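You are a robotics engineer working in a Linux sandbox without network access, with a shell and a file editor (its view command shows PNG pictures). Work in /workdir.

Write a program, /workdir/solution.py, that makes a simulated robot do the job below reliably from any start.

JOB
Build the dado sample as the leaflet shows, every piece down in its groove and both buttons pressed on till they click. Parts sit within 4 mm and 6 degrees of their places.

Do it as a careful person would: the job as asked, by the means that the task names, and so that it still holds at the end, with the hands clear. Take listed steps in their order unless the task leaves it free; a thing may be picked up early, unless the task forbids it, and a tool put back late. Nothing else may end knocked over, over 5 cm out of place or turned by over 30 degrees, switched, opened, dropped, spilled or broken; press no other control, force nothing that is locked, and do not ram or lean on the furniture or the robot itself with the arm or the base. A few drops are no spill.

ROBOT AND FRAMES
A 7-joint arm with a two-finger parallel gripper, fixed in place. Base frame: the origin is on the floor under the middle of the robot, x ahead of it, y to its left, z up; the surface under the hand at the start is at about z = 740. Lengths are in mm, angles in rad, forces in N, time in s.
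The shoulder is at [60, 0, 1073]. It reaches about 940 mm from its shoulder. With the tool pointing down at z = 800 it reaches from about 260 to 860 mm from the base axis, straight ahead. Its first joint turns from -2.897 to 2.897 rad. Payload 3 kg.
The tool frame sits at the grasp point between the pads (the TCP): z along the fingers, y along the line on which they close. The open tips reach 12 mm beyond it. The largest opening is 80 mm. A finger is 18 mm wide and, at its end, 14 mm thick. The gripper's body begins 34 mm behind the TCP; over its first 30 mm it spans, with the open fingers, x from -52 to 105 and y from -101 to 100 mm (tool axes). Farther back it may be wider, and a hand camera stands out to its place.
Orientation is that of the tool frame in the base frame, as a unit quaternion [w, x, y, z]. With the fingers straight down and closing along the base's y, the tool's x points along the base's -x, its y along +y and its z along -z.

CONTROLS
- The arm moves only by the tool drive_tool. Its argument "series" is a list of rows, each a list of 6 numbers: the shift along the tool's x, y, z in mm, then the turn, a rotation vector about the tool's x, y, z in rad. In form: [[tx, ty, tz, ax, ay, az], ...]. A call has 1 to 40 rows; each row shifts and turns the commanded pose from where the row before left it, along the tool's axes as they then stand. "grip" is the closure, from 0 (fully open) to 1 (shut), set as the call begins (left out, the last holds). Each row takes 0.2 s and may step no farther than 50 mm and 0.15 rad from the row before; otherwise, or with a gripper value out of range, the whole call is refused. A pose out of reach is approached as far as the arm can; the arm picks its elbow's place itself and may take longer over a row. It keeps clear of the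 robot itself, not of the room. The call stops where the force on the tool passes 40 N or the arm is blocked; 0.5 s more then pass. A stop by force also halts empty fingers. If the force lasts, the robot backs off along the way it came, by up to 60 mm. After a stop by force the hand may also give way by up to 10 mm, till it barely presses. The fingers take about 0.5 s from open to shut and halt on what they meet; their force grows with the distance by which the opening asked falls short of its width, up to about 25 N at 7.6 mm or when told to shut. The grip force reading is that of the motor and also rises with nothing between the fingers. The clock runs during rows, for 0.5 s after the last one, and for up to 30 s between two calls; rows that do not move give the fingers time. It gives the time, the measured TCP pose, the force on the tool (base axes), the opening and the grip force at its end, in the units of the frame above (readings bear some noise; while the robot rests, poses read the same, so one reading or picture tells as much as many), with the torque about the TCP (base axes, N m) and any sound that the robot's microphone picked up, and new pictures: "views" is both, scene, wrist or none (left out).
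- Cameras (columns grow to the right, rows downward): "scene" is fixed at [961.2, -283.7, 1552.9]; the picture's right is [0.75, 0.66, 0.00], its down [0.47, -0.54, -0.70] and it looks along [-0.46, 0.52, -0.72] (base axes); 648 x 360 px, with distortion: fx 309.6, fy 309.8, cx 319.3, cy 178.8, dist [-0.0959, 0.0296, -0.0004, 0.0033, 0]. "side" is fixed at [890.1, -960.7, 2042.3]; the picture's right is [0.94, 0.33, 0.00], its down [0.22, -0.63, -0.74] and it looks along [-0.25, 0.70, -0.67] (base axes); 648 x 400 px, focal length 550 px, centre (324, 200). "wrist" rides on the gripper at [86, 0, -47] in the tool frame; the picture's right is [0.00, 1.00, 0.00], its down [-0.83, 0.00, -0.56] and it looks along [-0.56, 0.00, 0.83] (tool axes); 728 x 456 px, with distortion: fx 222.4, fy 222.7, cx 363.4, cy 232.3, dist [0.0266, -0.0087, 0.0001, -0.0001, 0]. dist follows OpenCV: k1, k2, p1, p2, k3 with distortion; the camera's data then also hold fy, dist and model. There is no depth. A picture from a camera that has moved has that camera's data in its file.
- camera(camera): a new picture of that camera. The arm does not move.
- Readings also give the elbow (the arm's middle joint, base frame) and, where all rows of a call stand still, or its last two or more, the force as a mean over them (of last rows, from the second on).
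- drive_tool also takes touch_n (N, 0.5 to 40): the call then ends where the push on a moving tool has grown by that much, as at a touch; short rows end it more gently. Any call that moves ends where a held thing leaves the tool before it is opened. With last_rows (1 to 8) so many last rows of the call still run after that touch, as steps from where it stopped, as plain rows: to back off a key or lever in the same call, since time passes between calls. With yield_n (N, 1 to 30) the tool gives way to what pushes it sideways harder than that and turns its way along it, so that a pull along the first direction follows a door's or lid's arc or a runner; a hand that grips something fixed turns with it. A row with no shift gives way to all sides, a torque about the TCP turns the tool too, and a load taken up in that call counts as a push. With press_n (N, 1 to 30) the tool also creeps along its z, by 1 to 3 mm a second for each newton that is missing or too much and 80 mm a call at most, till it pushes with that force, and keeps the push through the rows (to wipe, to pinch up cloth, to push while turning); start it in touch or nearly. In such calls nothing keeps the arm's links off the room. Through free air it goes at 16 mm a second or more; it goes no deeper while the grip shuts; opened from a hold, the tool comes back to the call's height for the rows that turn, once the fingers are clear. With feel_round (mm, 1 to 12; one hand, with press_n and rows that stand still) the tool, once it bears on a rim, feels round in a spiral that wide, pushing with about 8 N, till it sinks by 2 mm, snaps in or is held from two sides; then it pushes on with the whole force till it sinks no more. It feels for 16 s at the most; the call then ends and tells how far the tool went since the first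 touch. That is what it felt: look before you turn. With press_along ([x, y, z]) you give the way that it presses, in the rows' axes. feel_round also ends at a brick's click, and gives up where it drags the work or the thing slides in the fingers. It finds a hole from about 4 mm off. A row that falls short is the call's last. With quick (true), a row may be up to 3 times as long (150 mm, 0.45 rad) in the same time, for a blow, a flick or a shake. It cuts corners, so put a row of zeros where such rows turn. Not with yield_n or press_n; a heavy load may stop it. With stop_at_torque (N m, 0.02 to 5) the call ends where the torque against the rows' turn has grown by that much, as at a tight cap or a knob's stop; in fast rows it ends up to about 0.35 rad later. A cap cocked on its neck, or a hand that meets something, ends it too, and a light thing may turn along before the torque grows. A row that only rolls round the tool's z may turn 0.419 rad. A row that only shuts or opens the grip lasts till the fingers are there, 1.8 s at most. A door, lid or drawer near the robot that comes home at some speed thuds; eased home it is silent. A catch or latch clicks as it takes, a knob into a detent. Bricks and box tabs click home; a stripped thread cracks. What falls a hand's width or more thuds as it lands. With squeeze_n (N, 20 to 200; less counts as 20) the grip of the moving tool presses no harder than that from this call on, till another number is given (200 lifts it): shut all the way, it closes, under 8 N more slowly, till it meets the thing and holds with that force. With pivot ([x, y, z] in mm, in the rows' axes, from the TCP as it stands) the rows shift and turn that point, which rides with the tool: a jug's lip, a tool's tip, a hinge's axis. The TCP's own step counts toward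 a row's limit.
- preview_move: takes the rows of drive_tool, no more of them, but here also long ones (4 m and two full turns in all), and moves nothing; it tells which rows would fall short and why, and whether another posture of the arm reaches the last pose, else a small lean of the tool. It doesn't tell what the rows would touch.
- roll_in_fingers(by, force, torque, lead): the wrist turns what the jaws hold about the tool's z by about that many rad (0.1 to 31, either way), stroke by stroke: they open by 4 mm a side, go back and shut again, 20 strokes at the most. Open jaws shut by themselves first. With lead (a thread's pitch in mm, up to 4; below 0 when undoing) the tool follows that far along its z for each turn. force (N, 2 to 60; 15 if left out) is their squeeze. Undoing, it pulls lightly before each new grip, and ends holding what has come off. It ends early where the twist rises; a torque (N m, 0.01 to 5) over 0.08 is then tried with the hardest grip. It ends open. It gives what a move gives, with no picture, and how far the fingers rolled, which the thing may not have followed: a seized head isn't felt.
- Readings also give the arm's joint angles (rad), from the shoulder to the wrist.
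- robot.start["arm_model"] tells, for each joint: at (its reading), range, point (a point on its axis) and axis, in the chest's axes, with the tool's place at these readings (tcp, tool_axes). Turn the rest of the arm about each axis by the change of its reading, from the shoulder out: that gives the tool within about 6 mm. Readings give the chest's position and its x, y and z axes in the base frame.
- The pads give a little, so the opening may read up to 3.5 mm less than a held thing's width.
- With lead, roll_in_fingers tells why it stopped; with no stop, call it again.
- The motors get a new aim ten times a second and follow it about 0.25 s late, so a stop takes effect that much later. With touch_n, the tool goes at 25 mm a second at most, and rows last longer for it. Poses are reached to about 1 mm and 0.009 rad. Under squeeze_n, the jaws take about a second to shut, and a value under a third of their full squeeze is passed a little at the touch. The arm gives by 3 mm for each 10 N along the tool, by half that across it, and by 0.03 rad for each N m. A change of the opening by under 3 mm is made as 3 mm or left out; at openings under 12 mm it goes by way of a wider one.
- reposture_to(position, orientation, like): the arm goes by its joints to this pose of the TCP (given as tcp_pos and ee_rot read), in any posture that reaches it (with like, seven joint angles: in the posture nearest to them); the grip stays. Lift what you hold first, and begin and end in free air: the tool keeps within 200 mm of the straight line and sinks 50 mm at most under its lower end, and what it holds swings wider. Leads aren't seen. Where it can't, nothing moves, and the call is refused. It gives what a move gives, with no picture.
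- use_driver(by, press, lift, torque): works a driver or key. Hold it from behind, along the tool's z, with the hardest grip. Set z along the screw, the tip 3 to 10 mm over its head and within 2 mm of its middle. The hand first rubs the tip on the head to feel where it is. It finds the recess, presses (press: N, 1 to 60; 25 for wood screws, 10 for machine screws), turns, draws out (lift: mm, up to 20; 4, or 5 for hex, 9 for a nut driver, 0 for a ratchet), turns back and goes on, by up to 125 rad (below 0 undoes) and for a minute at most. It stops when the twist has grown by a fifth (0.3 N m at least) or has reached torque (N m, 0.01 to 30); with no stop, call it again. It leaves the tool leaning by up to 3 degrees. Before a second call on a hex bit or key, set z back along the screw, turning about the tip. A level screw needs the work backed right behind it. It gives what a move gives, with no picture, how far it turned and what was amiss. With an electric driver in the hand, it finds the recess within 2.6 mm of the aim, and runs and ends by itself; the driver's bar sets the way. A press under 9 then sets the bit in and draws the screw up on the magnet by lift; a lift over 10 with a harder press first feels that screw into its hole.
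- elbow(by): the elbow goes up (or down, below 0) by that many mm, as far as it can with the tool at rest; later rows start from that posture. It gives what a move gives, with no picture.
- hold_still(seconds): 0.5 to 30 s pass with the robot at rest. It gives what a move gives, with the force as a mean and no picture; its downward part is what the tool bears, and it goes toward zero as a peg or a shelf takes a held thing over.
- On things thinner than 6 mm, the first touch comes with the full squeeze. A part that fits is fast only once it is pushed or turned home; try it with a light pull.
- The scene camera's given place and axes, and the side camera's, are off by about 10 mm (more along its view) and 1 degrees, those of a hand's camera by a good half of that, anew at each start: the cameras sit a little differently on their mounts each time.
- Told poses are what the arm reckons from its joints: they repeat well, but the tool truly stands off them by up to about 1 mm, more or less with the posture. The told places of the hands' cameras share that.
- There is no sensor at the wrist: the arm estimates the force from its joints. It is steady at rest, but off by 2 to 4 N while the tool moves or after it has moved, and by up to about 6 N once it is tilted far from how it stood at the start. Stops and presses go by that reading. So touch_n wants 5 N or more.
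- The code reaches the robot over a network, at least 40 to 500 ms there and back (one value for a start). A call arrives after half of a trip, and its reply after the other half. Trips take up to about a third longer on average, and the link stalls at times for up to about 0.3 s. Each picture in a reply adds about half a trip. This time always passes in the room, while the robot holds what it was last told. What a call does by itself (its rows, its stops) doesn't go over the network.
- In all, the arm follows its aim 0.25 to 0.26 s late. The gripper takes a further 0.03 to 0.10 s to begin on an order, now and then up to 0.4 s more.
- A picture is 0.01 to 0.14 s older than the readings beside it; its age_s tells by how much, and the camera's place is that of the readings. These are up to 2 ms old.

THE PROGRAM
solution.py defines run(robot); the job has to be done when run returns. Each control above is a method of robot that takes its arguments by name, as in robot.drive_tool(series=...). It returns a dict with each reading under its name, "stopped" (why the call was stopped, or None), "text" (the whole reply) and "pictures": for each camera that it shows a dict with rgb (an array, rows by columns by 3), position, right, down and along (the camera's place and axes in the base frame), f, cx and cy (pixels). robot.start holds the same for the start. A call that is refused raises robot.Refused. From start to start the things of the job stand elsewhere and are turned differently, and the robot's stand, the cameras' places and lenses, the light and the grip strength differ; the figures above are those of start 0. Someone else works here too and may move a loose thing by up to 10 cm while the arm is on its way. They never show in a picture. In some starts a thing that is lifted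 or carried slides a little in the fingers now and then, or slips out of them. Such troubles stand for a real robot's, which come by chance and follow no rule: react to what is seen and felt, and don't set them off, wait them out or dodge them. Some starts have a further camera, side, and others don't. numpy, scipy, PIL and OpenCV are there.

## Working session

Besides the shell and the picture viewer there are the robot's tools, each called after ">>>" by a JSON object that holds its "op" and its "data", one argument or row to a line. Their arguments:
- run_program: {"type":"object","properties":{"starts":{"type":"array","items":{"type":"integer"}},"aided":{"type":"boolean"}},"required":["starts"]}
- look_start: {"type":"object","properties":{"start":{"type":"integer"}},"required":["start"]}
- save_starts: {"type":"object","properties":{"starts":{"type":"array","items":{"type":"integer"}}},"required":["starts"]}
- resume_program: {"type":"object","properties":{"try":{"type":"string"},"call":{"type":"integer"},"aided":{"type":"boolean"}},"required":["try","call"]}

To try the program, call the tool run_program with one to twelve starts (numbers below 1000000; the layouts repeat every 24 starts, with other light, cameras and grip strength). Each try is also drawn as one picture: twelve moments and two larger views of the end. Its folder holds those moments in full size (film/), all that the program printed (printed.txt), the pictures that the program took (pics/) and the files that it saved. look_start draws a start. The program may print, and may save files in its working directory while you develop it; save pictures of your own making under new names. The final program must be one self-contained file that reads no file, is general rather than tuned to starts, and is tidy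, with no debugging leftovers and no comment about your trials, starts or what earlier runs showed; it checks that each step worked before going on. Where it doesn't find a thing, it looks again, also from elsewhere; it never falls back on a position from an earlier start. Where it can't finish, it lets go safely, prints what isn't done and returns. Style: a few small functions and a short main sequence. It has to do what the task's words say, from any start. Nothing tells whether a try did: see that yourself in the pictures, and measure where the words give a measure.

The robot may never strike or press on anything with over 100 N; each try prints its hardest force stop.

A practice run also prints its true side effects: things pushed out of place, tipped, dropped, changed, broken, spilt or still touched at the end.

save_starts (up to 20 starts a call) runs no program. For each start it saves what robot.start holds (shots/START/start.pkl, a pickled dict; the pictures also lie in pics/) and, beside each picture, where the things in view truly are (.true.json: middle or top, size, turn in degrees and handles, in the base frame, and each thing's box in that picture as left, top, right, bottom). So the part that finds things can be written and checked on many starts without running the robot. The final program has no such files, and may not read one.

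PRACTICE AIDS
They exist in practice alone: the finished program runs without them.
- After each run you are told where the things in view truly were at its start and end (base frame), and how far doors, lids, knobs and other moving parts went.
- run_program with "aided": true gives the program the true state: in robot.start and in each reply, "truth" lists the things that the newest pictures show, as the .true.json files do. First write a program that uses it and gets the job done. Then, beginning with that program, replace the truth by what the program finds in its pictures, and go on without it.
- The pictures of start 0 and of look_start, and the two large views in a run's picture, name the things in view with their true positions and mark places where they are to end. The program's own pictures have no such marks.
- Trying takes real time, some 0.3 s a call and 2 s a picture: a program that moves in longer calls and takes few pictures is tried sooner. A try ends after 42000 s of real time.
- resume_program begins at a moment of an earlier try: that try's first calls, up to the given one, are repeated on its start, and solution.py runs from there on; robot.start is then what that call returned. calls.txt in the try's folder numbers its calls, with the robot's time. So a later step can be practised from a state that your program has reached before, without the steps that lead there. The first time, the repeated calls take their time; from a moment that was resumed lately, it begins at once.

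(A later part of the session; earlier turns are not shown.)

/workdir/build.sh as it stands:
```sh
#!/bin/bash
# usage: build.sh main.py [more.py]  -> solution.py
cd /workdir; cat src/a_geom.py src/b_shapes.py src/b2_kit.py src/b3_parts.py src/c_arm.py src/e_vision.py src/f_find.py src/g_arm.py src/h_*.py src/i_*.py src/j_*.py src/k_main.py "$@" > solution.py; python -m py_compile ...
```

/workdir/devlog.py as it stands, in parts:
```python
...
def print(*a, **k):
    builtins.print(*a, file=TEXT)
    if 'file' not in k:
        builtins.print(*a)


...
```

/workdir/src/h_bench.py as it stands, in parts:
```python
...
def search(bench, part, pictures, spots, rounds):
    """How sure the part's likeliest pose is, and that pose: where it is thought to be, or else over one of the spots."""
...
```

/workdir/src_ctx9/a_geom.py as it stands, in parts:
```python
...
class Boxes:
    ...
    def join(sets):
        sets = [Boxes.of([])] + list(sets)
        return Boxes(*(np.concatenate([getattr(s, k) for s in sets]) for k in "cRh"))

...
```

```bash
cd /workdir; cat src/b2_kit.py src/b3_parts.py src/g_arm.py; cat t48.py t8.py t46.py t50.py
```

```text
# ---------------------------------------------------------------- the kit (mm; x along the base, y to its back, z up from the board)

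def both_ends(span):
    return [span, (-span[1], -span[0], *span[2:])]


TABLE_Z, BOARD_THICK = 740.0, 12.0
RACK_X, RACK_YS = 265.0, (-200, -140, -80, -20)
BOARD_SPAN = (-430, 430, -265, 65, -BOARD_THICK, 0)
TABLE_SPAN = (-610, 610, -322, 505, -BOARD_THICK - 40, -BOARD_THICK)
BOARD = Shape([BOARD_SPAN])
FITTINGS = Shape(
    [BOARD_SPAN, *both_ends((235, 295, -225, 25, 0, 18)), *both_ends((334.5, 386.5, -98, -62, 0, 14)),
     *both_ends((334.5, 386.5, -16, 36, 0, 22))],
    [*[s for y in RACK_YS for s in both_ends((244, 286, y - 6.6, y + 6.6, 0, 18))],
     *both_ends((344.2, 376.6, -88.6, -71.4, 0, 14)), *both_ends((351, 370, -2.6, 22.6, 0, 22))], pitch=4,
    bulk=both_ends((98, 122, -85.4, -79, 0, 13)) + both_ends((98, 122, -105, -98.6, 0, 13)))
BASE = Shape(
    [(-185, 185, -55, 40, 0, 30)],
    [(-146.5, 146.5, -6.6, 6.6, 18, 30), (-136.8, 136.8, -23, -9.8, 20, 30), (-133.8, 133.8, -41, -25.8, 25, 30),
     *both_ends((146.5, 165.5, -12.5, 12.5, 8, 30)), *both_ends((139.9, 172.1, -35.6, -18.4, 20, 30))], pitch=3)


class Kind:
    """A sort of part. Its origin is the middle of its foot, z is up and its front looks to -y.

    spots: x, y and z values of where the pads may sit. alike: turns that leave it as it was.
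    flips: turns after which it fills about the same room. faces: the ways in which it comes to rest.
    ends: the ways in which it only just stands.
    """

    def __init__(self, name, colour, shape, spots=(), alike=(), lean=None):
        self.name, self.colour, self.shape, self.spots, self.round = name, colour, shape, spots, len(alike) > 1
        self.long = shape.size[0] > 100
        self.alike, self.flips = [np.eye(4)] + [self.about_middle(turn) for turn in alike], [np.eye(4)]
        for R in () if lean else Rotation.create_group("O").as_matrix():
            flip = self.about_middle(frame(rot=R))
            if np.abs(np.abs(R) @ shape.size - shape.size).max() < 6.5 and not any(self.same(flip, f) for f in self.flips):
                self.flips.append(flip)
        ups = [turned(X, lean)] if lean else [turned(X, a) for a in (0, 90, 180, 270)] + [turned(Y, 90), turned(Y, 270)]
        self.faces = [up[:3, :3] for up in ups if lean or self.round or self.footing(up) > 1 / 12]
        self.ends = [up[:3, :3] for up in ups if self.long and 1 / 25 < self.footing(up) <= 1 / 12]

    def footing(self, turn):
        """The angle by which the part, put down turned like this, may be tipped before it falls over."""
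        corners = apply(turn, self.shape.corners - self.shape.middle)
        foot = corners[corners[:, 2] < corners[:, 2].min() + 0.1, :2]
        margin = min(*foot.max(0), *-foot.min(0))
        return (margin > 3.5) * margin / corners[:, 2].max()

    def same(self, A, B, mm=3.0, degrees=10.0):
        """Whether two poses of such a part are as good as one."""
        A, B = (T @ frame(self.shape.middle) for T in (A, B))
        if self.round:
            return apart(A, B)[0] < mm and A[:3, 2] @ B[:3, 2] > np.cos(np.radians(degrees))
        return any(np.less(apart(A @ frame(rot=like[:3, :3]), B), (mm, degrees)).all() for like in self.alike)

    def down_in(self, pose, home):
        """Whether a part in this pose is at home with all of its foot."""
        rise = (apply(pose, self.shape.corners) - home[:3, 3]) @ home[:3, 2]
        return self.same(pose, home, 4, 6) and rise.max() < self.shape.size[2] + 3

    def unrolled(self, pose):
        """The same pose, with a round part that lies on its side turned so that its x axis is level."""
        on_side = self.round and abs(pose[2, 2]) < 0.8
        return pose @ turned(Z, on_side * np.degrees(np.arctan2(-pose[2, 0], pose[2, 1])))

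    def about_middle(self, turn):
        return frame(self.shape.middle) @ turn @ frame(-self.shape.middle)


SHOE = Kind("shoe moulding", "cream",
            Shape(hulls=[prism([(7, 0), (-7, 0), (-7, 9), (-4.4, 14.4), (1.6, 18.3), (7, 19)], 133)], pitch=1.5),
            ((52, -52, 80, -80), (0,), (15.5, 11)))
SKIRTING = Kind("skirting board", "green",
                Shape(hulls=[prism([(6, 0), (-6, 0), (-6, 38.3), (2, 48), (6, 48)], 136)], pitch=1.5,
                      bulk=[(-136, 136, -6, 6, 0, 41), (-136, 136, -3.8, 6, 41, 44.5), (-136, 136, -1, 6, 44.5, 48)]),
                ((55, -55, 85, -85), (0,), (35, 24)))
POST = Kind("post", "cream",
            Shape([(-18, 18, -15, 15, 22, 150), (-9, 9, -12, 12, 0, 22)], both_ends((9, 18, -6.5, 6.5, 22, 150)),
                  [lathe([(5, 150), (5, 175.5), (3, 178)])], pitch=2),
            ((0, -10, 10, -17, 17), (0, -7, 7, -14, 14), (144, 120, 95, 65, 40, 26)), [turned(Z, 180)])
PLINTH = Kind("plinth block", "green",
              Shape(hulls=[prism([(6, 0), (-6, 0)], 13.5) + prism([(8, 2), (-8, 2), (-8, 59), (8, 59)], 15.5)
                           + prism([(5, 62), (-5, 62)], 12.3)], pitch=2),
              ((0, -7, 7, -15, 15), (0, -4, 4, -7.5, 7.5), (52, 56, 44, 31, 18, 7)), [turned(Z, 180)])
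BEADBOARD = Kind("beadboard", "green",
                 Shape([(-20.2, 15.2, -6, 6, 0, 122), (15.2, 20.2, -1.9, 1.9, 0, 122)],
                       [(-20.2, -14.7, -2.6, 2.6, 0, 122)], pitch=2),
                 ((-2, -7, 4, -16, 11), (0, -4, 4, -7.5, 7.5), (112, 100, 80, 61, 119)), [turned(X, 180)])
TOP_RAIL = Kind("top rail", "cream",
                Shape([(-136.5, 136.5, -12, 12, 0, 28), (-145, 145, -5.5, 5.5, 14, 28)], [(-136.5, 136.5, -6.6, 6.6, 0, 10)],
                      pitch=2),
                ((55, -55, 85, -85), (0,), (17, 21)), [turned(Z, 180)])
CHAIR_RAIL = Kind("chair rail", "green",
                  Shape(hulls=[prism([(18, 0), (-17, 0), (-28, 9.3), (-28, 14.3), (-23.7, 18), (18, 18)], 185)],
                        holes=[(x, 0, z, 5.8, up) for x in (-156, 156) for z, up in ((18, 1), (0, -1))]),
                  ((0,), (-5,), (12, 15, 18, 20)))
BUTTON = Kind("button", "red",
              Shape(hulls=[lathe([(11, 0), (11, 12.6), (10.6, 13.6), (7.4, 16.9), (6.5, 17.3)])], holes=[(0, 0, 0, 5, -1)]),
              ((0,), (0, -3, 3, -6, 6), (11.5, 14, 6.5, 3, 16.5, 0, -3)), [turned(Z, angle) for angle in range(30, 360, 30)])
LEAFLET = Kind("leaflet", "paper", Shape([(-210, 210, 0, 297, -2, 0), (-2, 2, -6, 0, -2, 0)], pitch=10), lean=60)


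# The leaflet's steps: what, where its foot belongs, and the heights above that at which it enters something.
STEPS = [(SHOE, (0, -33.4, 25), (5,)), (SKIRTING, (0, -16.4, 20), (10,)),
         *[(POST, (x, 0, 8), (38, 22)) for x in (-156, 156)], *[(PLINTH, (x, -27, 20), (138, 10)) for x in (-156, 156)],
         (BEADBOARD, (-126, 0, 18), (140, 12)), *[(BEADBOARD, (x, 0, 18), (122, 12)) for x in range(-90, 91, 36)],
         (BEADBOARD, (126, 0, 18), (140, 122, 12)), (TOP_RAIL, (0, 0, 130), (28, 14)), (CHAIR_RAIL, (0, 0, 158), (28,)),
         *[(BUTTON, (x, 0, 176), (10,)) for x in (-156, 156)]]


def paced(poses, stride):
    """Some of the closely spaced poses, so that a move starts and ends gently, and a pause."""
    n = int(len(poses) / stride) + 1
    t = np.arange(1, n + 1) / n
    return [poses[int(k)] for k in np.ceil((3 - 2 * t) * t * t * len(poses) - 1e-9) - 1] + [poses[-1]]


def stepped(a, b, pitch):
    """Evenly spaced joint angles from a (left out) to b."""
    return np.linspace(a, b, int(np.ceil(np.abs(b - a).max() / pitch)) + 1)[1:]


class Arm:
    """The robot with what has been learnt of it: where its camera sits and how far its readings are off."""

    def __init__(self, robot):
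        self.robot, self.reply, self.joints = robot, robot.start, Kinematics(robot.start)
        self.drift, self.mount, self.clicks = np.eye(4), np.eye(4), 0
        self.camera = inv(self.told) @ camera_pose(robot.start["pictures"]["wrist"])

    @property
    def told(self):
        w, x, y, z = self.reply["ee_rot"]
        return frame(self.reply["tcp_pos"], Rotation.from_quat([x, y, z, w]).as_matrix())

    @property
    def pose(self):
        return self.drift @ self.told

    @property
    def opening(self):
        return self.reply["gripper_width"]

    def drive(self, aims, **options):
        """Leads the tool through these poses. False if it was stopped or fell short."""
        poses = [self.pose]
        for aim in aims:
            poses += between(poses[-1], aim, 48, 8.3)
        steps = [inv(a) @ b for a, b in zip(poses, poses[1:])]
        for k in range(0, len(steps), 40):
            rows = [[*step[:3, 3].tolist(), *rotvec(step).tolist()] for step in steps[k:k + 40]]
            self.reply = self.robot.drive_tool(series=rows, **options)
            self.clicks += any(sound in str(self.reply.get("heard")) for sound in ("snap", "click"))
            if self.reply["stopped"] or apart(self.pose, poses[k + len(rows)])[0] > 15:
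                return False
        return True

    def follow(self, legs, stride=7, **options):
        return self.drive([pose for leg in legs for pose in paced(leg, stride)], **options)

    def rise(self, by):
        return self.follow([between(self.pose, shifted(self.pose, by * Z))])

    def grip(self, opening):
        self.drive([self.pose], grip=float(np.clip(1 - opening / 80, 0, 1)))

    def settle(self, goal, points=((0, 0, 0),), within=0.25):
        """Brings points that ride with the tool to their places. The joints stick, so each try comes from a little above."""
        for k in range(12):
            misses = apply(goal, points) - apply(self.pose, points)
            miss = misses.mean(0)
            askew = k < 6 and (apart(self.pose, goal)[1] > 0.35 or np.abs(misses - miss)[:, :2].max() > 1.5 * within)
            if np.abs(miss * (1, 1, 0.4)).max() < within and not askew:
                return
            aim = goal if askew else shifted(self.pose, miss)
            if not self.drive([shifted(aim, 2.5 * Z), aim, aim], touch_n=10):
                return

    def picture(self):
        """A picture from the hand. Its place is taken from the tool's, with which the camera's told place doesn't quite agree."""
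        self.reply = {**self.reply, **self.robot.camera(camera="wrist")}
        data = self.reply["pictures"]["wrist"]
        tool = frame(self.reply["tcp_pos"], (camera_pose(data) @ inv(self.camera))[:3, :3])
        picture = Picture(data, tool, self.opening)
        picture.pose = tool @ self.camera @ self.mount
        return picture

    def looking(self, target, lean, bearing, distance):
        """The tool's pose that points the camera at a target, leaning from straight down towards a bearing."""
        view = turned(Z, bearing) @ turned(Y, -lean) @ frame(rot=np.c_[Y, X, -Z])
        return frame(target) @ view @ frame((0, 0, -distance)) @ inv(self.camera)

    def crossing(self, goal, obstacles, load):
        """Postures from over the tool to over the goal, on the lowest way that keeps arm and load well clear."""
        joints, body = self.joints, Boxes.join([hand_boxes(self.opening), load])

        def clear(q):
            hand = body.at(joints.chain(q)[0])
            return min(hand.gap(ROBOT_FOOT), Boxes.join([hand, joints.links(q)]).gap(obstacles)) > 20
        ends, ways = [None, None], []
        for height in np.arange(min(self.pose[2, 3], goal[2, 3]), TABLE_Z + 560, 20):
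            higher = [joints.posture(shifted(T, max(0, height - T[2, 3]) * Z)) for T in (self.pose, goal)]
            ends = [new if np.isfinite(joints.strain(new)) else old for old, new in zip(ends, higher)]
            if all(q is not None and clear(q) for q in ends):
                ways += [(height + 1500 * lift, np.array(ends) - lift * np.eye(7)[1], ends) for lift in (0, 0.15, 0.3, 0.5)]
                ways.sort(key=lambda way: way[0])
            while ways and (ways[0][0] <= height or height >= TABLE_Z + 540):
                _, lifted, (first, last) = ways.pop(0)
                knots = [first, *lifted, last]
                if all(clear(q) for a, b in zip(knots, knots[1:]) for q in stepped(a, b, 0.06)):
                    return [first] + [q for a, b in zip(knots, knots[1:]) for q in stepped(a, b, 0.8)]
        return None

    def travel(self, goal, hazards, load=NOTHING):
        """Goes up, across and straight down to the goal, clear of the widest hazards that leave a way. False if it can't."""
        way = next(filter(None, (self.crossing(goal, obstacles, load) for obstacles in hazards)), None)
        if way is None or not self.rise(self.joints.chain(way[0])[0][2, 3] - self.pose[2, 3]):
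            return False
        for q in way[1:]:
            T = self.joints.chain(q)[0]
            x, y, z, w = Rotation.from_matrix(T[:3, :3]).as_quat().tolist()
            try:
                self.reply = self.robot.reposture_to(position=T[:3, 3].tolist(), orientation=[w, x, y, z], like=q.tolist())
            except self.robot.Refused as refusal:
                print("REFUSED", refusal, q, self.reply["joint angles"])  # DEV
                return False
            if self.reply["stopped"]:
                return False
        return self.follow([between(self.pose, goal)])
# random drops / moves: can the planner get the part home?
from t46 import *
from scipy.optimize import linprog
def settle(b,p,R,c,obs,need=-1.5):
    sh=p.kind.shape
    pts=(np.array(list(itertools.product(*[np.linspace(-.5,.5,int(s/4)+2)*s for s in sh.size]))))@R.T
    pts=pts[pts[:,2]<pts[:,2].min()+.1];h=ground(obs,pts+c)
    if h.max()>790: return None
    r=linprog([1,0,0],A_ub=-np.c_[np.ones(len(h)),pts[:,:2]],b_ub=-h,bounds=[(None,None),(-.6,.6),(-.6,.6)])
    n=unit(np.r_[-r.x[1:],1]);tilt=frame(rot=np.cross(Z,n))[:3,:3]
    T=frame(c+Z*r.x[0]-n*pts[0,2],tilt@R)@frame(-sh.middle)
    if n[2]>.87 and sh.bulk.at(T).gap(obs)>need: return T
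def dropped(b,p,rng,centre):
    obs=b.boxes(p)
    for _ in range(200):
        faces=p.kind.faces
        if p.kind in (BEADBOARD,POST,PLINTH): faces=[f for f in faces if abs(f[2,1])>.9 or p.kind is POST and abs(f[2,0])>.9]
        yaw=bearing_of(p.pose[:3,0])+rng.normal(0,8) if p.kind.long else rng.uniform(0,360)
        R=turned(Z,yaw)[:3,:3]@faces[rng.integers(len(faces))]
        c=centre*(1,1,0)+rng.normal(0,15 if p.kind.long else 45,3)*(1,1,0)
        if apply(inv(b.kit),c)[1]<-300: continue
        T=settle(b,p,R,c,obs)
        if T is not None: return T
def moved(b,p,rng,centre):
    obs=b.boxes(p)
    if p.kind is BEADBOARD and 0: return None
    for _ in range(200):
        a=rng.uniform(0,6.28);c=centre*(1,1,0)+rng.uniform(50,100)*np.array([np.cos(a),np.sin(a),0])
        if apply(inv(b.kit),c)[1]<-300 or abs(apply(inv(b.kit),c)[0])>590: continue
        T=settle(b,p,p.pose[:3,:3],c,obs)
        if T is not None and T[2,:3]@p.pose[2,:3]>.999 and apply(T,p.kind.shape.corners)[:,2].min()<753 and p.kind.shape.bulk.at(T).gap(obs.take(obs.c[:,2]>753))>5: return T
if __name__=='__main__':
  for seed in (range(int(sys.argv[1]),int(sys.argv[2])) if len(sys.argv)==3 else map(int,sys.argv[1].split(','))):
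    rng=np.random.default_rng(seed);s=int(rng.integers(24));n=int(rng.choice([0,1,2,3,4,4,5,5,6,8,10,12,13,14,15,16,17]))
    try: K,b,J=stage(s,n)
    except ValueError: continue
    kind,g,mouths=STEPS[n];goal=K@frame(g)
    p=min((p for p in b.loose() if p.kind is kind),key=lambda p:np.linalg.norm(p.middle-goal[:3,3]),default=None)
    if p is None: continue
    how=moved if seed%3==0 else dropped
    T=how(b,p,rng,p.middle)
    if T is None: continue
    p.pose=kind.unrolled(T);D=Dry(b,J);t0=time.time();desc='%s %s %s up %s r %.0f'%(how.__name__[:2],kind.name[:5],apply(inv(K),p.middle).round(),T[2,:3].round(1),np.linalg.norm((p.middle-J.points[1])[:2]))
    try:
        if kind is BUTTON: D.stand_up(p)
        D.bring(p,[(goal@l,0) for l in kind.alike],mouths)
    except Trouble as e: D.out.append(str(e))
    print(seed,'s%d n%d'%(s,n),desc,'|'.join(D.out),round(time.time()-t0),flush=True)
from lib import *
from t7 import setup
KINDS={k.name:k for k in (LEAFLET,CHAIR_RAIL,SKIRTING,TOP_RAIL,SHOE,POST,PLINTH,BUTTON,BEADBOARD)}
def world(s):
    P,K,b=setup(s);b.parts=[]
    for n,T in pickle.load(open(f'cache/parts{s}.pkl','rb')):
        if n=='plinth block' and T[2,2]<-.9: T=T@PLINTH.flips[1]
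        if n=='button' and abs(T[2,2])>.7 or n=='button' and s in (13,17):
            mid=apply(T,BUTTON.shape.middle);T=frame(mid,X*np.pi*(T[2,2]<.5))@frame(-BUTTON.shape.middle);T=shifted(T,Z*(ground(b.boxes(),mid[None])[0]+8.65-mid[2]))
        elif n=='button': continue
        b.parts.append(Part(KINDS[n],T))
    return P,K,b
LOG=lambda *a:None
import lib;lib.LOG=LOG;lib.plan_words=lambda *a:''
class Dry(Builder):
    def __init__(s,b,J): s.bench,s.out,s.held=b,[],None;s.arm=type('A',(),dict(joints=J))
    def locate(s,p): p.checked+=1
    def hover(s,p,m): return True
    def recover(s): pass
    def shove(s,p,v):
        at=apply(inv(s.bench.kit),p.middle)
        if not v: s.out.append('NONE %s %s'%(p.kind.name,at.round()));raise Trouble('')
        lead=hand_boxes(v.opening).at(v.tool).gap(p.boxes)+2;sh=v.shift-lead*unit(v.shift)
        s.out.append('%s%d l%d (%d,%d)'%('DRAG' if v.press else 'PUSH',v.opening,np.degrees(np.arccos(min(1,-v.tool[2,2]))),*(sh@s.bench.kit[:3,:2]).round()))
        p.pose=levelled(p.kind,shifted(p.pose,sh),s.bench.boxes(p))
    def pick(s,p,m): s.p,s.m=p,m
    def insert(s,place,mouths): s.put_down(place,True)
    def put_down(s,place,last=False):
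        p,m,b=s.p,s.m,s.bench
        a=p.pose@m.like@m.hold.tool;c=m.place@m.hold.tool;o=b.boxes(p)
        la,lc=(np.degrees(np.arccos(np.clip(-T[2,2],-1,1)))*np.sign(T[2,0]+1e-3) for T in (a,c));ga,gc=(room_for(T,m.hold.width,o)[1] for T in (a,c))
        if abs(la)>20 or abs(lc)>20 or not last or min(ga,gc)<2 and p.kind not in (SHOE,SKIRTING): s.out.append('%s %.0f/%.0f'%(p.kind.name[:3],la,lc)+(' g%.1f'%min(ga,gc) if min(ga,gc)<2 else '')+('' if last else '@%d,%d'%tuple(apply(inv(b.kit),apply(m.place,p.kind.shape.middle))[:2])))
        p.pose=place;p.checked=0
        if p.kind is BUTTON and not last:
            up=place[:3,2];want=Z*np.round(up[2]) if abs(up[2])>.7 else unit(up*(1,1,0));mid=p.middle
            p.pose=frame(mid,np.cross(up,want)*np.arcsin(np.linalg.norm(np.cross(up,want)))/(np.linalg.norm(np.cross(up,want))+1e-9))@frame(-mid)@place
            p.pose=BUTTON.unrolled(shifted(p.pose,Z*(apply(place,BUTTON.shape.corners)[:,2].min()-apply(p.pose,BUTTON.shape.corners)[:,2].min())))
def dry(s):
    P,K,b=world(s);D=Dry(b,Kinematics(survey(s)[0]));t0=time.time()
    for p in b.parts: D.fetch(p)
    for kind,g,mouths in STEPS:
        goal=K@frame(g)
        c=[p for p in b.loose() if p.kind is kind]
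        if not c: continue
        p=min(c,key=lambda p:np.linalg.norm(p.middle-goal[:3,3]))
        try:
            if kind is BUTTON: D.stand_up(p)
            D.bring(p,[(goal@l,0) for l in kind.alike],mouths)
        except Trouble as e: D.out.append(str(e))
        p.pose,p.seated=goal,True
    print('==',s,'|'.join(D.out),round(time.time()-t0),flush=True)
if __name__=='__main__':
  for s in map(int,sys.argv[1:]): dry(s)
from t8 import *
from collections import Counter
def why(pl,place,limit=400):
    """feasible holds at a place"""
    c=pl.leanings(place);idx=np.flatnonzero(np.isfinite(c));out=Counter();ok=[]
    for k in idx[np.argsort(c[idx])][:limit]:
        h=pl.holds[k];e=pl.effort(place,h);T=place@h.tool
        lean=round(np.degrees(np.arccos(np.clip(-T[2,2],-1,1)))*np.sign(T[2,0]+1e-3))
        if e is OUT_OF_REACH: out['reach']+=1
        elif e.cost==np.inf: out['hit']+=1
        else: ok.append(k);out['w%.0f l%d%s'%(h.width,lean,'B'*len(e.blockers))]+=1
    return ok,dict(out)
def stage(s,upto):
    P,K,b=world(s);J=Kinematics(survey(s)[0])
    for kind,g,m in STEPS[:upto]:
        c=[p for p in b.loose() if p.kind is kind];p=min(c,key=lambda p:np.linalg.norm(p.middle-apply(K,g)));p.pose,p.seated=K@frame(g),True
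    return K,b,J
if __name__=='__main__':
  for s,upto,name in [(6,15,'chair'),(20,15,'chair'),(9,0,'plinth'),(17,0,'button'),(13,16,'button'),(11,0,'button')]:
    K,b,J=stage(s,upto)
    print('==',s,'shoulder',apply(inv(K),J.points[1]).round())
    for p in b.loose():
        if not p.kind.name.startswith(name): continue
        pl=Planner(J,b,p,b.loose(p));T=inv(K)@p.pose
        print(apply(inv(K),p.middle).round(),'up',T[:3,2].round(1),'x',T[:3,0].round(2),'r',np.linalg.norm(p.middle[:2]).round())
        for like in p.kind.alike[::1 if len(p.kind.alike)<3 else 3]: print('   at',why(pl,p.pose@like)[1])
        if name=='chair': print('   goal',why(pl,K@frame(STEPS[15][1]))[1])
from rec import *
def W(pl,place,limit=3000):
    from collections import Counter
    c=pl.leanings(place);idx=np.flatnonzero(np.isfinite(c));out=Counter()
    for k in idx[np.argsort(c[idx])][:limit]:
        h=pl.holds[k];e=pl.effort(place,h);T=place@h.tool
        lean=round(np.degrees(np.arccos(np.clip(-T[2,2],-1,1)))*np.sign(T[2,0]+1e-3))
        out['reach' if e is OUT_OF_REACH else 'hit' if e.cost==np.inf else 'w%.0f l%d%s'%(h.width,lean,'B'*len(e.blockers))]+=1
    return dict(out)
if __name__=='__main__':
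  for run,n in (('029_start1',56),('029_start9',16),('029_start17',109)):
    B,part,p=revive(run,n);b=B.bench;J=B.arm.joints
    part.pose=part.kind.unrolled(part.pose)
    pl=Planner(J,b,part,b.loose(part));print(run,len(pl.holds),'shoulder',apply(inv(b.kit),J.points[1]).round(),'axes',(inv(b.kit)@part.pose)[:3,:3].round(2).T.tolist(),part.middle.round(),J.points[1].round())
    print([(q.kind.name[:4],*apply(inv(b.kit),q.middle)[:2].round().astype(int).tolist()) for q in b.loose(part)])
    for like in part.kind.alike[::1 if len(part.kind.alike)<3 else 6]: print('  at',W(pl,part.pose@like))
    if part.kind is PLINTH: print(' goal',W(pl,b.kit@frame((-156,-27,20))))
```

```bash
cd /workdir; cp -r src src_ctx10; ./build.sh devlog.py tmain.py; cat lib.py | head -30; cat tmain.py devlog.py; export OMP_NUM_THREADS=1; (python t8.py 1 11 20 0 7 12 > o1.txt 2>&1 &  python t8.py 13 17 9 15 16 19 > o2.txt 2>&1; wait); cat o1.txt o2.txt
```

```text
import pickle,glob,json,time,sys,os
from mont import mont
for n in ['a_geom','b_shapes','b2_kit','b3_parts','c_arm','e_vision','f_find','g_arm','h_bench','i_plan','j_work']:
    if os.path.exists(f'/workdir/src/{n}.py'): exec(compile(open(f'/workdir/src/{n}.py').read(),f'src/{n}.py','exec'))
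np.set_printoptions(suppress=True,precision=2,linewidth=200)
def load(run): return pickle.load(open(glob.glob(f'/workdir/runs/{run}/log.pkl')[0],'rb'))
def survey(s): return load(f'00[89]_start{s}')
def tcp(r):
    q=r['ee_rot']; return frame(r['tcp_pos'],Rotation.from_quat([*q[1:],q[0]]).as_matrix())
def wpics(log):
    out=[]
    for r in log:
        if 'wrist' not in r['pictures']: continue
        out.append(Picture(r['pictures']['wrist'],tcp(r),r['gripper_width']))
    return out
def truth(s):
    th={}
    for f in glob.glob(f'/workdir/shots/{s}/pics/*.true.json'):
        for t in json.load(open(f))['things']: th[(t['name'],tuple(t['centre']))]=t
    return list(th.values())
def truekit(s):
    t=[t for t in truth(s) if t['name']=='skirting board'][0]
    return frame((*t['centre'][:2],752),np.radians(t['yaw'])*Z)@frame((0,92,0))
def overlay(p,things,box=None,s=2,hiders=None):
    x0,y0,x1,y1=box or (0,0,*p.size)
    im=cv2.resize(p.rgb[y0:y1,x0:x1,::-1],None,fx=s,fy=s,interpolation=cv2.INTER_CUBIC)
    if things:
        e=Edges(p,things,hiders or NOTHING)
        for q in p.project(e.points)[0]:
            cv2.circle(im,tuple((((q-(x0,y0)+.5)*s-.5)*16).astype(int)),10,(255,0,255),-1,cv2.LINE_AA,4)


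class Spy:
    def __init__(self, robot):
        self.robot, self.start, self.Refused, self.n = robot, robot.start, robot.Refused, 0

    def __getattr__(self, name):
        def call(**k):
            self.n += 1
            r = getattr(self.robot, name)(**k)
            if name != 'camera':
                rows = np.array(k.get('series', [[0] * 6]))
                CALLS.append('%d %.1f %s %d %s %s q %s at %s F %s w %.1f %s' % (
                    self.n, r['t'], name[:5], len(rows), np.round(rows.sum(0)[:3], 1), {a: b for a, b in k.items() if a in ('touch_n', 'grip', 'press_n')},
                    ' '.join('%.2f' % a for a in r['joint angles']), r['tcp_pos'], r['ft_force'], r['gripper_width'], (r['stopped'] or '')[:70]))
                if r['stopped'] and 'touch_n' not in k and len(STOPS) < 4:
                    STOPS.append(self.n)
                    self.robot.camera(camera='scene')
                    self.n += 1
                r.pop('stops so far', 0)
                if {a for a in r if 'in row' not in a} - KEYS:
                    CALLS.append('   keys %s' % {a: r[a] for a in set(r) - KEYS if a not in ('pictures', 'text') and KEYS})
                    KEYS.update(set(r) - {'sound', 'sounds', 'heard'})
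            return r
        return call


CALLS, STOPS, KEYS = [], [], set()


real_run = run


def run(robot):
    try:
        if 'begin' not in globals():
            return real_run(Spy(robot))
        builder = begin(Spy(robot))
        for step in STEPS[sum(p.seated for p in builder.bench.parts):]:
            builder.fit(*step)
        print('RESULT done')
    finally:
        SAVE()
        open('calls.log', 'w').write('\n'.join(CALLS))


import pickle, time
np.set_printoptions(suppress=True, precision=1, linewidth=250)
import builtins, io
RECORD, T0, TEXT = [], time.time(), io.StringIO()


def print(*a, **k):
    builtins.print(*a, file=TEXT)
    if 'file' not in k:
        builtins.print(*a)


def delta(A, B):
    e = inv(A) @ B
    return '[%.1f %.1f %.1f|%.0f %.0f %.0f]' % (*e[:3, 3], *rotvec(e) * 1000)


def where(b, kind, T):
    T = inv(b.bench.kit) @ T
    return '@(%.0f,%.0f,%.0f) tilt %.0f yaw %.0f' % (*apply(T, kind.shape.middle), np.degrees(np.arccos(np.clip(T[2, 2], -1, 1))), bearing_of(T[:3, 0]))


def plan_words(b, part, m):
    a, c, o = part.pose @ m.like @ m.hold.tool, m.place @ m.hold.tool, b.bench.boxes(part)
    la, lc = (np.degrees(np.arccos(np.clip(-T[2, 2], -1, 1))) * np.sign(T[2, 0] + 1e-3) for T in (a, c))
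    return 'lean %.0f/%.0f gap %.1f/%.1f at %s w%.0f' % (la, lc, room_for(a, m.hold.width, o)[1], room_for(c, m.hold.width, o)[1], m.hold.tool[:3, 3].round(), m.hold.width) + (
        '' if m.last else ' VIA') + ' ' + where(b, part.kind, m.place) + (' BLOCKED by ' + ','.join(p.kind.name[:4] for p in m.blockers) if m.blockers else '')


def snapshot(b):
    return dict(kit=b.bench.kit, base=b.bench.base, board=b.bench.board_colour, parts=[(p.kind.name, p.pose, p.seated) for p in b.bench.parts], mount=b.arm.mount,
                drift=b.arm.drift, grasp=b.grasp, held=b.bench.parts.index(b.held) if b.held else None, q=b.arm.reply['joint angles'], t=b.arm.reply["t"], n=getattr(b.arm.robot, "n", 0))


def LOG(b, tag, picture, part, *words):
    for p in [] if picture is None else picture if isinstance(picture, list) else [picture]:
        d = {k: v for k, v in p.__dict__.items() if k not in ('smooth', 'blockers', 'rgb')}
        d['blockers'] = (p.blockers.c, p.blockers.R, p.blockers.h)
        d['png'] = cv2.imencode('.png', p.rgb)[1].tobytes()
        RECORD.append(dict(tag=tag, picture=d, part=b.bench.parts.index(part) if part else None, **snapshot(b)))
    print('%4.0f %4.0f' % (time.time() - T0, b.arm.reply['t']), '#%d' % (len(RECORD) - 1) if picture is not None else '  ', tag, part.kind.name[:5] if part else '', *words, file=TEXT)


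def SAVE():
    pickle.dump(RECORD, open('rec.pkl', 'wb'))
    open('log.txt', 'w').write(TEXT.getvalue())
== 1 but 0/0@-4,-219|bea 0/0@-404,-115|pli -35/-35|bea 0/0@-156,-219|pli -45/-45|PUSH80 l0 (0,-10)|cha 0/0 g1.5|but 0/0 g1.8 26
== 11 pli 0/0@-3,-220|bea 0/0@-203,-20|bea 0/0@-315,-28|bea 0/0@412,-204|but 27/27 g1.9@-411,-116|pos 45/-45|pos 35/35|bea 0/0@-451,-124|bea 0/0@-363,-116|pli -35/-35|pli 0/0@-3,-140|pli -35/-35|but 35/-28@-264,-140|but 45/-18@-3,-156 36
== 20 bea 0/-0@-452,-203|pli 0/-0@43,-147|pli -35/-35|bea 0/0@-180,-219|pli -35/-35 24
== 0 bea 0/0@387,-203|pli 27/27@-4,-147|pli -35/-35|bea 0/-0@-404,-115|pli 0/0@3,-147|pli -35/-35 37
== 7 bea 0/0@411,-195|pli -35/-35|bea 0/-0@-412,-203|pli 0/0@3,-139|pli -35/-35 24
== 12 pos 45/-45|pos -20/-20|bea 0/0@204,-284|pli 0/0@4,-148|pli -35/-35|bea 0/0@-403,-116|pli -20/-20 g1.5@4,-140|pli -35/-35 35
== 13 pos -20/-20|bea 0/-0@-404,-91|pli -35/-35|bea 0/-0@-492,-203|pli 27/27@-4,-147|pli -35/-35|PUSH80 l0 (0,-32)|but 35/-28@-265,-199|but 35/-28@3,-163 30
== 17 but 20/20@-507,-220|pos 20/20@-460,-203|pos 45/-45|bea 0/0@107,-283|pli -35/-35|bea 0/0@-412,-187|pli -35/-35|but 35/-28@264,-139|but -20/43@-4,-163 24
== 9 pli 27/27@-412,-171|bea 0/0@-404,-27|pli -27/63@-4,-147|pli -35/-35|bea -0/-0@-364,-123|pli 55/-35@3,-147|pli -35/-35 27
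== 15 pli 0/-0@-372,-203|pos -20/-20|bea 0/-0@147,-283|pli -35/-35|bea -0/-0@-412,-203|bea -0/-0@-348,-179|bea -0/-0@-404,-51|pli 35/35@3,-147|pli -35/-35 33
== 16 pos -10/-10@-476,-155|pos -27/63|bea 0/0@403,-203|pli 0/0@-4,-147|pli -35/-35|bea -0/0@-404,-115|pli 0/-0@-4,-147|pli -35/-35 27
== 19 pli 0/0@4,-219|but -10/-10@-131,-219|bea 0/0@-403,-115|pli -35/-35|bea 0/0@404,-203|pli 0/0@4,-147|pli -35/-35 27
```

```bash
cd /workdir; cat > t54.py <<'E'
import glob,re,collections,sys
for run in sys.argv[1:]:
  H=collections.defaultdict(list)
  for f in sorted(glob.glob(f'runs/{run}_start*/log.txt')):
    last=None;n=0
    for l in open(f):
        m=re.search(r'peck (\S+) (?:\S+ )?(\d+) \[',l)
        key=m and (m.group(1),m.group(2))
        if m and key==last: n+=1
        elif m or ' held ' not in l:
            if last: H[last].append(n)
            last,n=key,1
  print(run,{k:' '.join('%dx%d'%c[::-1] for c in sorted(collections.Counter(v).items())) for k,v in H.items()})
E
python t54.py 025 029; grep -c . runs/029_start21/log.txt; grep -n "Trying" runs/029_start*/log.txt | cut -c1-150; cat src/c_arm.py src/e_vision.py
```

```text
025 {}
029 {('skirt', '10'): '7x1 1x2', ('post', '38'): '15x1 1x3', ('post', '22'): '16x1', ('plint', '138'): '13x1', ('plint', '10'): '9x1 2x4 2x9', ('beadb', '140'): '10x1 2x7', ('beadb', '12'): '48x1 1x24', ('beadb', '122'): '42x1 1x3 1x24', ('top', '28'): '5x1', ('top', '14'): '5x1', ('chair', '28'): '5x1', ('butto', '10'): '7x1'}
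278
runs/029_start1/log.txt:67:Trying again: stopped in row 7: the held thing left the tool; the commanded pose is now the measured one
runs/029_start1/log.txt:77:Trying again: stopped in row 5: the held thing left the tool; the commanded pose is now the measured one
runs/029_start1/log.txt:84:Trying again: there is no way to take the plinth block
runs/029_start1/log.txt:89:Trying again: there is no way to take the plinth block
runs/029_start1/log.txt:94:Trying again: there is no way to take the plinth block
runs/029_start1/log.txt:99:Trying again: there is no way to take the plinth block
runs/029_start11/log.txt:196:Trying again: the beadboard doesn't go in
runs/029_start11/log.txt:316:Trying again: a button isn't to be found
runs/029_start11/log.txt:327:Trying again: a button isn't to be found
runs/029_start11/log.txt:338:Trying again: a button isn't to be found
runs/029_start11/log.txt:349:Trying again: a button isn't to be found
runs/029_start11/log.txt:360:Trying again: a button isn't to be found
runs/029_start11/log.txt:365:Trying again: the arm can't get round the table
runs/029_start13/log.txt:224:Trying again: the arm can't get round the table
runs/029_start13/log.txt:225:Trying again: the arm can't get round the table
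runs/029_start13/log.txt:226:Trying again: the arm can't get round the table
runs/029_start13/log.txt:227:Trying again: the arm can't get round the table
runs/029_start13/log.txt:228:Trying again: the arm can't get round the table
runs/029_start13/log.txt:229:Trying again: the arm can't get round the table
runs/029_start17/log.txt:211:Trying again: there is no way to take the button
runs/029_start17/log.txt:216:Trying again: there is no way to take the button
runs/029_start17/log.txt:221:Trying again: there is no way to take the button
runs/029_start17/log.txt:226:Trying again: there is no way to take the button
runs/029_start17/log.txt:231:Trying again: there is no way to take the button
runs/029_start17/log.txt:236:Trying again: there is no way to take the button
runs/029_start20/log.txt:196:Trying again: there is no way to take the chair rail
runs/029_start20/log.txt:202:Trying again: there is no way to take the chair rail
runs/029_start20/log.txt:208:Trying again: there is no way to take the chair rail
runs/029_start20/log.txt:214:Trying again: there is no way to take the chair rail
runs/029_start20/log.txt:220:Trying again: there is no way to take the chair rail
runs/029_start20/log.txt:226:Trying again: there is no way to take the chair rail
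runs/029_start21/log.txt:194:Trying again: the beadboard doesn't go in
runs/029_start9/log.txt:20:Trying again: there is no way to take the plinth block
runs/029_start9/log.txt:22:Trying again: there is no way to take the plinth block
runs/029_start9/log.txt:24:Trying again: there is no way to take the plinth block
runs/029_start9/log.txt:84:Trying again: there is no way to take the plinth block
runs/029_start9/log.txt:89:Trying again: there is no way to take the plinth block
runs/029_start9/log.txt:94:Trying again: there is no way to take the plinth block
runs/029_start9/log.txt:99:Trying again: there is no way to take the plinth block
runs/029_start9/log.txt:104:Trying again: there is no way to take the plinth block
runs/029_start9/log.txt:109:Trying again: there is no way to take the plinth block


# ---------------------------------------------------------------- the arm

HEAD, WRIST_OFFSET = 207.0, 88.0  # the sixth joint lies this far behind and beside the TCP
ROBOT_FOOT = Boxes.of([(-150, 200, -150, 150, 0, 1250)])
PALM = Boxes.of([(-21, 21, -102, 102, -46, -34), (-26, 26, -104, 104, -62, -46), (-32, 32, -104, 104, -105, -62),
                 (-52, -30, -18, 18, -84, -41), (70, 108, -18, 18, -80, -38), (20, 90, -8, 8, -108, -58),
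                 (-45, 45, -45, 45, -165, -100), (-33, 33, -100, 0, -145, -100)])
OPEN_TIPS = Shape(hulls=[list(itertools.product((8.98, 9), (49.2 * side, 54.15 * side), (-5.7, 9.3))) for side in (-1, 1)],
                  pitch=2)


def finger_boxes(opening):
    rows = []
    for side in (-1, 1):
        for half, inner, outer, z0, z1 in ((9, 0, 14.5, -6, 12), (10, 1, 21, -13, -6), (10.5, 3, 27, -36, -13)):
            rows.append((-half, half, side * (opening / 2 + inner), side * (opening / 2 + outer), z0, z1))
    return Boxes.of(rows)


@functools.lru_cache
def hand_boxes(opening):
    return Boxes.join([PALM, finger_boxes(opening)])


class Kinematics:
    """The arm's joints, from the model that the robot tells."""

    def __init__(self, start):
        model = start["arm_model"]
        chest = frame(start["chest position"], np.array(start["chest axes"]).T)
        self.at = np.array(model["at"])
        self.low, self.high = np.array(model["range"]).T
        self.points = apply(chest, model["point"])
        self.axes = unit(np.array(model["axis"]) @ chest[:3, :3].T)
        self.tool = chest @ frame(model["tcp"], Rotation.from_matrix(np.array(model["tool_axes"]).T).as_matrix())

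    def chain(self, q):
        """The tool's pose and each joint's point and axis."""
        T, points, axes = np.eye(4), [], []
        for p, a, angle in zip(self.points, self.axes, q - self.at):
            points.append(T[:3, :3] @ p + T[:3, 3])
            axes.append(T[:3, :3] @ a)
            step = frame(rot=a * angle)
            step[:3, 3] = p - step[:3, :3] @ p
            T = T @ step
        return T @ self.tool, np.array(points), np.array(axes)

    def margin(self, q):
        return min((q - self.low).min(), (self.high - q).min())

    def solve(self, goal, q, easing=0):
        """Joint angles near q that reach the goal, drawn off their limits for some rounds; None if there are none."""
        q = np.array(q, float)
        for k in range(easing + 20):
            T, points, axes = self.chain(q)
            miss = np.r_[(goal[:3, 3] - T[:3, 3]) / 300, cv2.Rodrigues(goal[:3, :3] @ T[:3, :3].T)[0][:, 0]]
            if np.abs(miss).max() < 2e-3 and k >= easing:
                return q
            J = np.r_[np.cross(axes, T[:3, 3] - points).T / 300, axes.T]
            back = J.T @ inv(J @ J.T + 1e-3 * np.eye(6))
            ease = np.maximum(self.low + 0.35 - q, 0) - np.maximum(q - self.high + 0.35, 0)
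            ease[2] -= 0.2 * q[2]
            step = back @ miss + (ease - back @ J @ ease) * (k < easing)
            q = np.clip(q + step / max(1, np.abs(step).max() / 0.5), self.low, self.high)
        return None

    def within_reach(self, tools):
        """Whether the stretched arm, 717 mm from shoulder to wrist, would get to these tool poses."""
        head = tools[..., :3, 3] - HEAD * tools[..., :3, 2] - self.points[1]
        along = (head * tools[..., :3, 2]).sum(-1)
        return np.hypot(np.sqrt((head ** 2).sum(-1) - along ** 2) - WRIST_OFFSET, along) < 717

    def posture(self, goal):
        """Joint angles, with the elbow up, for a tool pose; None if it is out of reach."""
        wrist = apply(goal, -HEAD * Z) - self.points[1]
        q = np.array([np.arctan2(wrist[1], wrist[0]), 0.3, 0, 1.9, 0, 0.8, 0])
        twist = (inv(self.chain(q)[0]) @ goal)[:3, :3]
        roll = np.arctan2(twist[1, 0] - twist[0, 1], twist[0, 0] + twist[1, 1])
        middle = (self.low[6] + self.high[6]) / 2
        q[6] = np.clip((roll - middle + np.pi) % (2 * np.pi) - np.pi + middle, self.low[6], self.high[6])
        return self.solve(goal, q, 10) if self.within_reach(goal) else None

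    def strain(self, q):
        """How awkward a posture is, with the elbow swung out or a joint near its end; infinite if it won't do."""
        return np.inf if q is None or self.margin(q) < 0.08 else abs(q[2]) + 8 * max(0, 0.25 - self.margin(q))

    def links(self, q):
        """Boxes round the wrist and the forearm."""
        T, points, axes = self.chain(q)
        head, forearm = apply(T, -HEAD * Z), unit(np.cross(axes[5], axes[4]))
        wrist_axes = np.c_[np.cross(axes[5], axes[6]), axes[5], axes[6]]
        return Boxes(np.array([head, points[5], points[5] - 130 * axes[4]]),
                     np.array([wrist_axes, wrist_axes, np.c_[forearm, axes[4], axes[5]]]),
                     np.array([(48, 65, 58), (52, 95, 55), (58, 170, 105)], float))


# ---------------------------------------------------------------- seeing

def camera_pose(data):
    return frame(data["position"], Rotation.from_matrix(np.c_[data["right"], data["down"], data["along"]]).as_matrix())


def sample(image, px):
    """The image's values at these pixels."""
    flat = px.reshape(-1, 2).astype(np.float32)
    padded = np.resize(flat, (len(flat) // 1024 * 1024 + 1024, 2)).reshape(-1, 1024, 2)
    values = cv2.remap(image, padded, None, cv2.INTER_LINEAR, borderMode=cv2.BORDER_REPLICATE)
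    return values.reshape(-1, *image.shape[2:])[:len(flat)].reshape(px.shape[:-1] + image.shape[2:])


class Picture:
    """A picture from the hand, the poses of its camera and of the tool, and the boxes of the hand that block its view."""

    def __init__(self, data, tool, opening):
        self.pose, self.tool = camera_pose(data), tool
        self.blockers = Boxes.join([finger_boxes(opening).grown(1.5), PALM.take([0])]).at(tool)
        self.focal = np.array([data["f"], data.get("fy", data["f"])])
        self.centre = np.array([data["cx"], data["cy"]], float)
        self.dist = np.array(data.get("dist", np.zeros(5)), float)
        self.rgb = np.ascontiguousarray(data["rgb"])
        self.size = np.array(self.rgb.shape[1::-1])
        self.smooth = cv2.GaussianBlur(self.rgb.astype(np.float32), (0, 0), 0.6)

    def move(self, motion):
        self.pose, self.tool, self.blockers = motion @ self.pose, motion @ self.tool, self.blockers.at(motion)

    def project(self, points):
        """Pixels of points in the base frame, and which of them lie in the picture."""
        to_camera = inv(self.pose).astype(points.dtype)
        x, y, z = to_camera[:3, :3] @ points.reshape(-1, 3).T + to_camera[:3, 3:]
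        x, y = x / np.maximum(z, 1), y / np.maximum(z, 1)
        r2 = np.minimum(x * x + y * y, 4)
        k1, k2, p1, p2, k3 = self.dist.tolist()
        stretch = 1 + r2 * (k1 + r2 * (k2 + r2 * k3)) + 2 * (p1 * y + p2 * x)
        (fx, fy), (cx, cy), (width, height) = self.focal.tolist(), self.centre.tolist(), self.size.tolist()
        u, v = (x * stretch + p2 * r2) * fx + cx, (y * stretch + p1 * r2) * fy + cy
        seen = (z > 1) & (r2 < 2.9) & (u > 4) & (v > 4) & (u < width - 5) & (v < height - 5)
        return np.stack([u, v], 1).reshape(*points.shape[:-1], 2), seen.reshape(points.shape[:-1])

    def rays(self, px):
        """The directions, in the base frame, in which these pixels look."""
        flat = cv2.undistortPoints(((px - self.centre) / self.focal).reshape(-1, 1, 2), np.eye(3), self.dist)
        return unit(np.c_[flat[:, 0], np.ones(len(flat))]).reshape(*px.shape[:-1], 3) @ self.pose[:3, :3].T

    def render(self, boxes):
        """For each pixel the distance to the nearest of the boxes, and the number of the face hit: three to a box."""
        rays = self.rays(np.stack(np.meshgrid(*(np.arange(0.5, n, 2) for n in self.size)), -1))
        depth, number = np.full(rays.shape[:2], 1e4), np.full(rays.shape[:2], -1)
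        corners, starts = boxes.corners().reshape(-1, 8, 3), boxes.local(self.pose[None, :3, 3])[0]
        ahead = ((corners - self.pose[:3, 3]) @ self.pose[:3, 2]).min(1) > 5
        for k, px in enumerate(self.project(corners)[0] / 2):
            (x0, y0), (x1, y1) = np.clip([px.min(0) - 4, px.max(0) + 5], 0, 1e4).astype(int)
            window = np.s_[y0:y1, x0:x1] if ahead[k] else np.s_[:, :]
            way = np.moveaxis(rays[window] @ boxes.R[k], 2, 0) + 1e-9
            middle, half = -starts[k][:, None, None] / way, boxes.h[k][:, None, None] / np.abs(way)
            enter = (middle - half).max(0)
            hit = (enter < (middle + half).min(0)) & (enter > 0) & (enter < depth[window])
            depth[window][hit], number[window][hit] = enter[hit], 3 * k + (middle - half).argmax(0)[hit]
        return (image.repeat(2, 0).repeat(2, 1)[:self.size[1], :self.size[0]] for image in (depth, number))

    def edge_near(self, px, normal, reach):
        """The distance along the normal to the likeliest edge, and that edge's strength (0: none)."""
        steps = np.arange(-reach - 1, reach + 1.01, 0.5)
        side = normal[:, ::-1] * (1, -1)
        line = px[:, None] + steps[:, None] * normal[:, None]
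        colour = sum(sample(self.smooth, line + k * side[:, None]) for k in (-1, 0, 1)) / 3
        slope = np.linalg.norm(colour[:, 2:] - colour[:, :-2], axis=2)
        before, peak, after = slope[:, :-2], slope[:, 1:-1], slope[:, 2:]
        strength = peak / (0.05 * colour.mean((1, 2))[:, None] + 3) * ((peak >= before) & (peak > after))
        k = (np.minimum(strength, 3) ** 0.7 * np.exp(-(steps[2:-2] / reach) ** 2)).argmax(1)
        before, peak, after, strength = (a[np.arange(len(k)), k] for a in (before, peak, after, strength))
        shift = 0.25 * (after - before) / np.maximum(2 * peak - before - after, 1e-6)
        return steps[2:-2][k] + np.clip(shift, -0.25, 0.25), strength


class Edges:
    """The edge points of some bodies (shape, pose) that a picture can show, in the base frame."""

    def __init__(self, picture, bodies, hiders=NOTHING, of_hand=False):
        self.picture, eye, rows = picture, picture.pose[:3, 3], []
        for shape, pose in bodies:
            index = np.flatnonzero(picture.project(apply(pose, shape.points))[1])
            index = shape.facing(apply(inv(pose), eye), index)
            rows.append(np.c_[apply(pose, shape.points[index]), shape.ways[index] @ pose[:3, :3].T])
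        rows = np.concatenate(rows)
        hiders = Boxes.join([hiders, NOTHING if of_hand else picture.blockers, *(shape.solid.at(pose) for shape, pose in bodies)])
        rows = rows[~hiders.hides(eye, rows[:, :3])]
        self.points, self.ways = rows[:, :3], rows[:, 3:]

    def measure(self, motion, reach):
        """With the bodies moved: offsets (px) to the picture's edges, their weights, the points and px per mm."""
        points = apply(motion, self.points)
        px = self.picture.project(points)[0]
        slopes = np.stack([self.picture.project(points + 0.1 * e)[0] - px for e in np.eye(3)], 2) / 0.1
        tangent = np.einsum("nij,nj->ni", slopes, self.ways @ motion[:3, :3].T)
        normal = unit(tangent[:, ::-1] * (1, -1) + 1e-9)
        offset, strength = self.picture.edge_near(px, normal, reach)
        weight = np.clip(strength - 0.6, 0, 1.5) / 1.5 / (1 + (offset / (0.3 * reach)) ** 2) ** 2
        return offset, weight, points, np.einsum("ni,nij->nj", normal, slopes)


def rates(pivot, points, push):
    """How the offsets change with a shift along and a turn about the pivot's axes."""
    push = push @ pivot[:3, :3]
    return np.c_[push, np.cross(apply(inv(pivot), points), push)]


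def nudge(step):
    return frame(step[:3], step[3:])


def improve(total, spread, J, offset, weight):
    """A least-squares step for unknowns that have moved by total so far and are known to within spread."""
    stiff = 1 / np.asarray(spread, float) ** 2
    return np.linalg.solve(J.T @ (J * weight[:, None]) + np.diag(stiff), J.T @ (weight * offset) - stiff * total)


def align(bodies, pictures, hiders, pivot, spread, reaches, start=(0,) * 6):
    """The motion that lays the bodies' edges on those in the pictures; spread is what it may be, about the pivot."""
    edges = [Edges(picture, bodies, hiders) for picture in pictures]
    total = np.array(start, float)
    motion = pivot @ nudge(total) @ inv(pivot)
    for reach in reaches:
        offset, weight, points, push = map(np.concatenate, zip(*(e.measure(motion, reach) for e in edges)))
        total += improve(total, spread, rates(motion @ pivot, points, push), offset, weight)
        motion = pivot @ nudge(total) @ inv(pivot)
    return motion


def calibrate(pictures, kit):
    """From pictures with open fingers: the correction of the camera's seat, the kit's pose, and how well it then shows."""
    told, total = [picture.pose for picture in pictures], np.zeros(12)
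    spread = (10, 10, 10, 0.02, 0.02, 0.02, 30, 30, 0.5, 0.001, 0.001, 0.05)
    for shapes, reaches, tip_reaches in (([BOARD], (30, 30, 24, 20, 16, 12, 10, 8, 6, 4), ()), ([FITTINGS, BASE], (4, 3, 3, 2), ()),
                                         ([FITTINGS, BASE], (4, 4, 3, 3, 2, 2, 1.5, 1.5), (16, 12, 8, 6, 4, 3, 2, 2))):
        pose = kit @ nudge(total[6:])
        edges = [Edges(picture, [(shape, pose) for shape in shapes]) for picture in pictures]
        tips = [Edges(picture, [(OPEN_TIPS, picture.tool)], of_hand=True) for picture in pictures]
        for reach, tip_reach in itertools.zip_longest(reaches, tip_reaches):
            now, rows = kit @ nudge(total[6:]), []
            for e in edges:
                offset, weight, points, push = e.measure(now @ inv(pose), reach)
                rows.append((np.c_[-rates(e.picture.pose, points, push), rates(now, points, push)], offset, weight))
            shown = np.concatenate([row[2] for row in rows]).mean()
            for e in tips if tip_reach else ():
                offset, weight, points, push = e.measure(np.eye(4), tip_reach)
                rows.append((np.c_[-rates(e.picture.pose, points, push), np.zeros((len(points), 6))], offset, 4 * weight))
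            total += improve(total, spread, *map(np.concatenate, zip(*rows)))
            for picture, T in zip(pictures, told):
                picture.pose = T @ nudge(total[:6])
    for picture, T in zip(pictures, told):
        picture.pose = T
    return nudge(total[:6]), kit @ nudge(total[6:]), shown


def register(picture, fixed, loose, hiders, slack, reaches):
    """How well all shows, the motion that lays all bodies on the picture's edges, and that of the loose ones on top of it."""
    groups, total = [Edges(picture, bodies, hiders) for bodies in (fixed, loose)], np.zeros(12)
    spread, pivots = [0.5] * 3 + [0.0015] * 3 + [slack, slack, 1e-3, 1e-5, 1e-5, slack / 200], (picture.tool, loose[0][1])
    common = own = np.eye(4)
    for reach in reaches:
        rows = []
        for edges, motion, is_loose in zip(groups, (common, common @ own), (0, 1)):
            offset, weight, points, push = edges.measure(motion, reach)
            rows.append((np.c_[rates(pivots[0], points, push), is_loose * rates(pivots[1], points, push)], offset, weight))
        total += improve(total, spread, *map(np.concatenate, zip(*rows)))
        common, own = (pivot @ nudge(part) @ inv(pivot) for pivot, part in zip(pivots, total.reshape(2, 6)))
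    return weight.sum() / (len(weight) + 100), common, own


def support(bodies, pictures, hiders=NOTHING, reach=2.5):
    """For each edge point of the bodies that a picture can show, how well it does show (0 to 1)."""
    return np.concatenate([Edges(p, bodies, hiders).measure(np.eye(4), reach)[1] for p in pictures])
```

```bash
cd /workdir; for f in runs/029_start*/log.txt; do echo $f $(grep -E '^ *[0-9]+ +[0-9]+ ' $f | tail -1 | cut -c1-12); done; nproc
```

```text
runs/029_start1/log.txt 1127 829
runs/029_start11/log.txt 4880 3795 #2
runs/029_start13/log.txt 2638 1753 #1
runs/029_start17/log.txt 2306 1510
runs/029_start20/log.txt 2442 1476
runs/029_start21/log.txt 2891 1806
runs/029_start6/log.txt 2520 1639
runs/029_start9/log.txt 985 676
2
```

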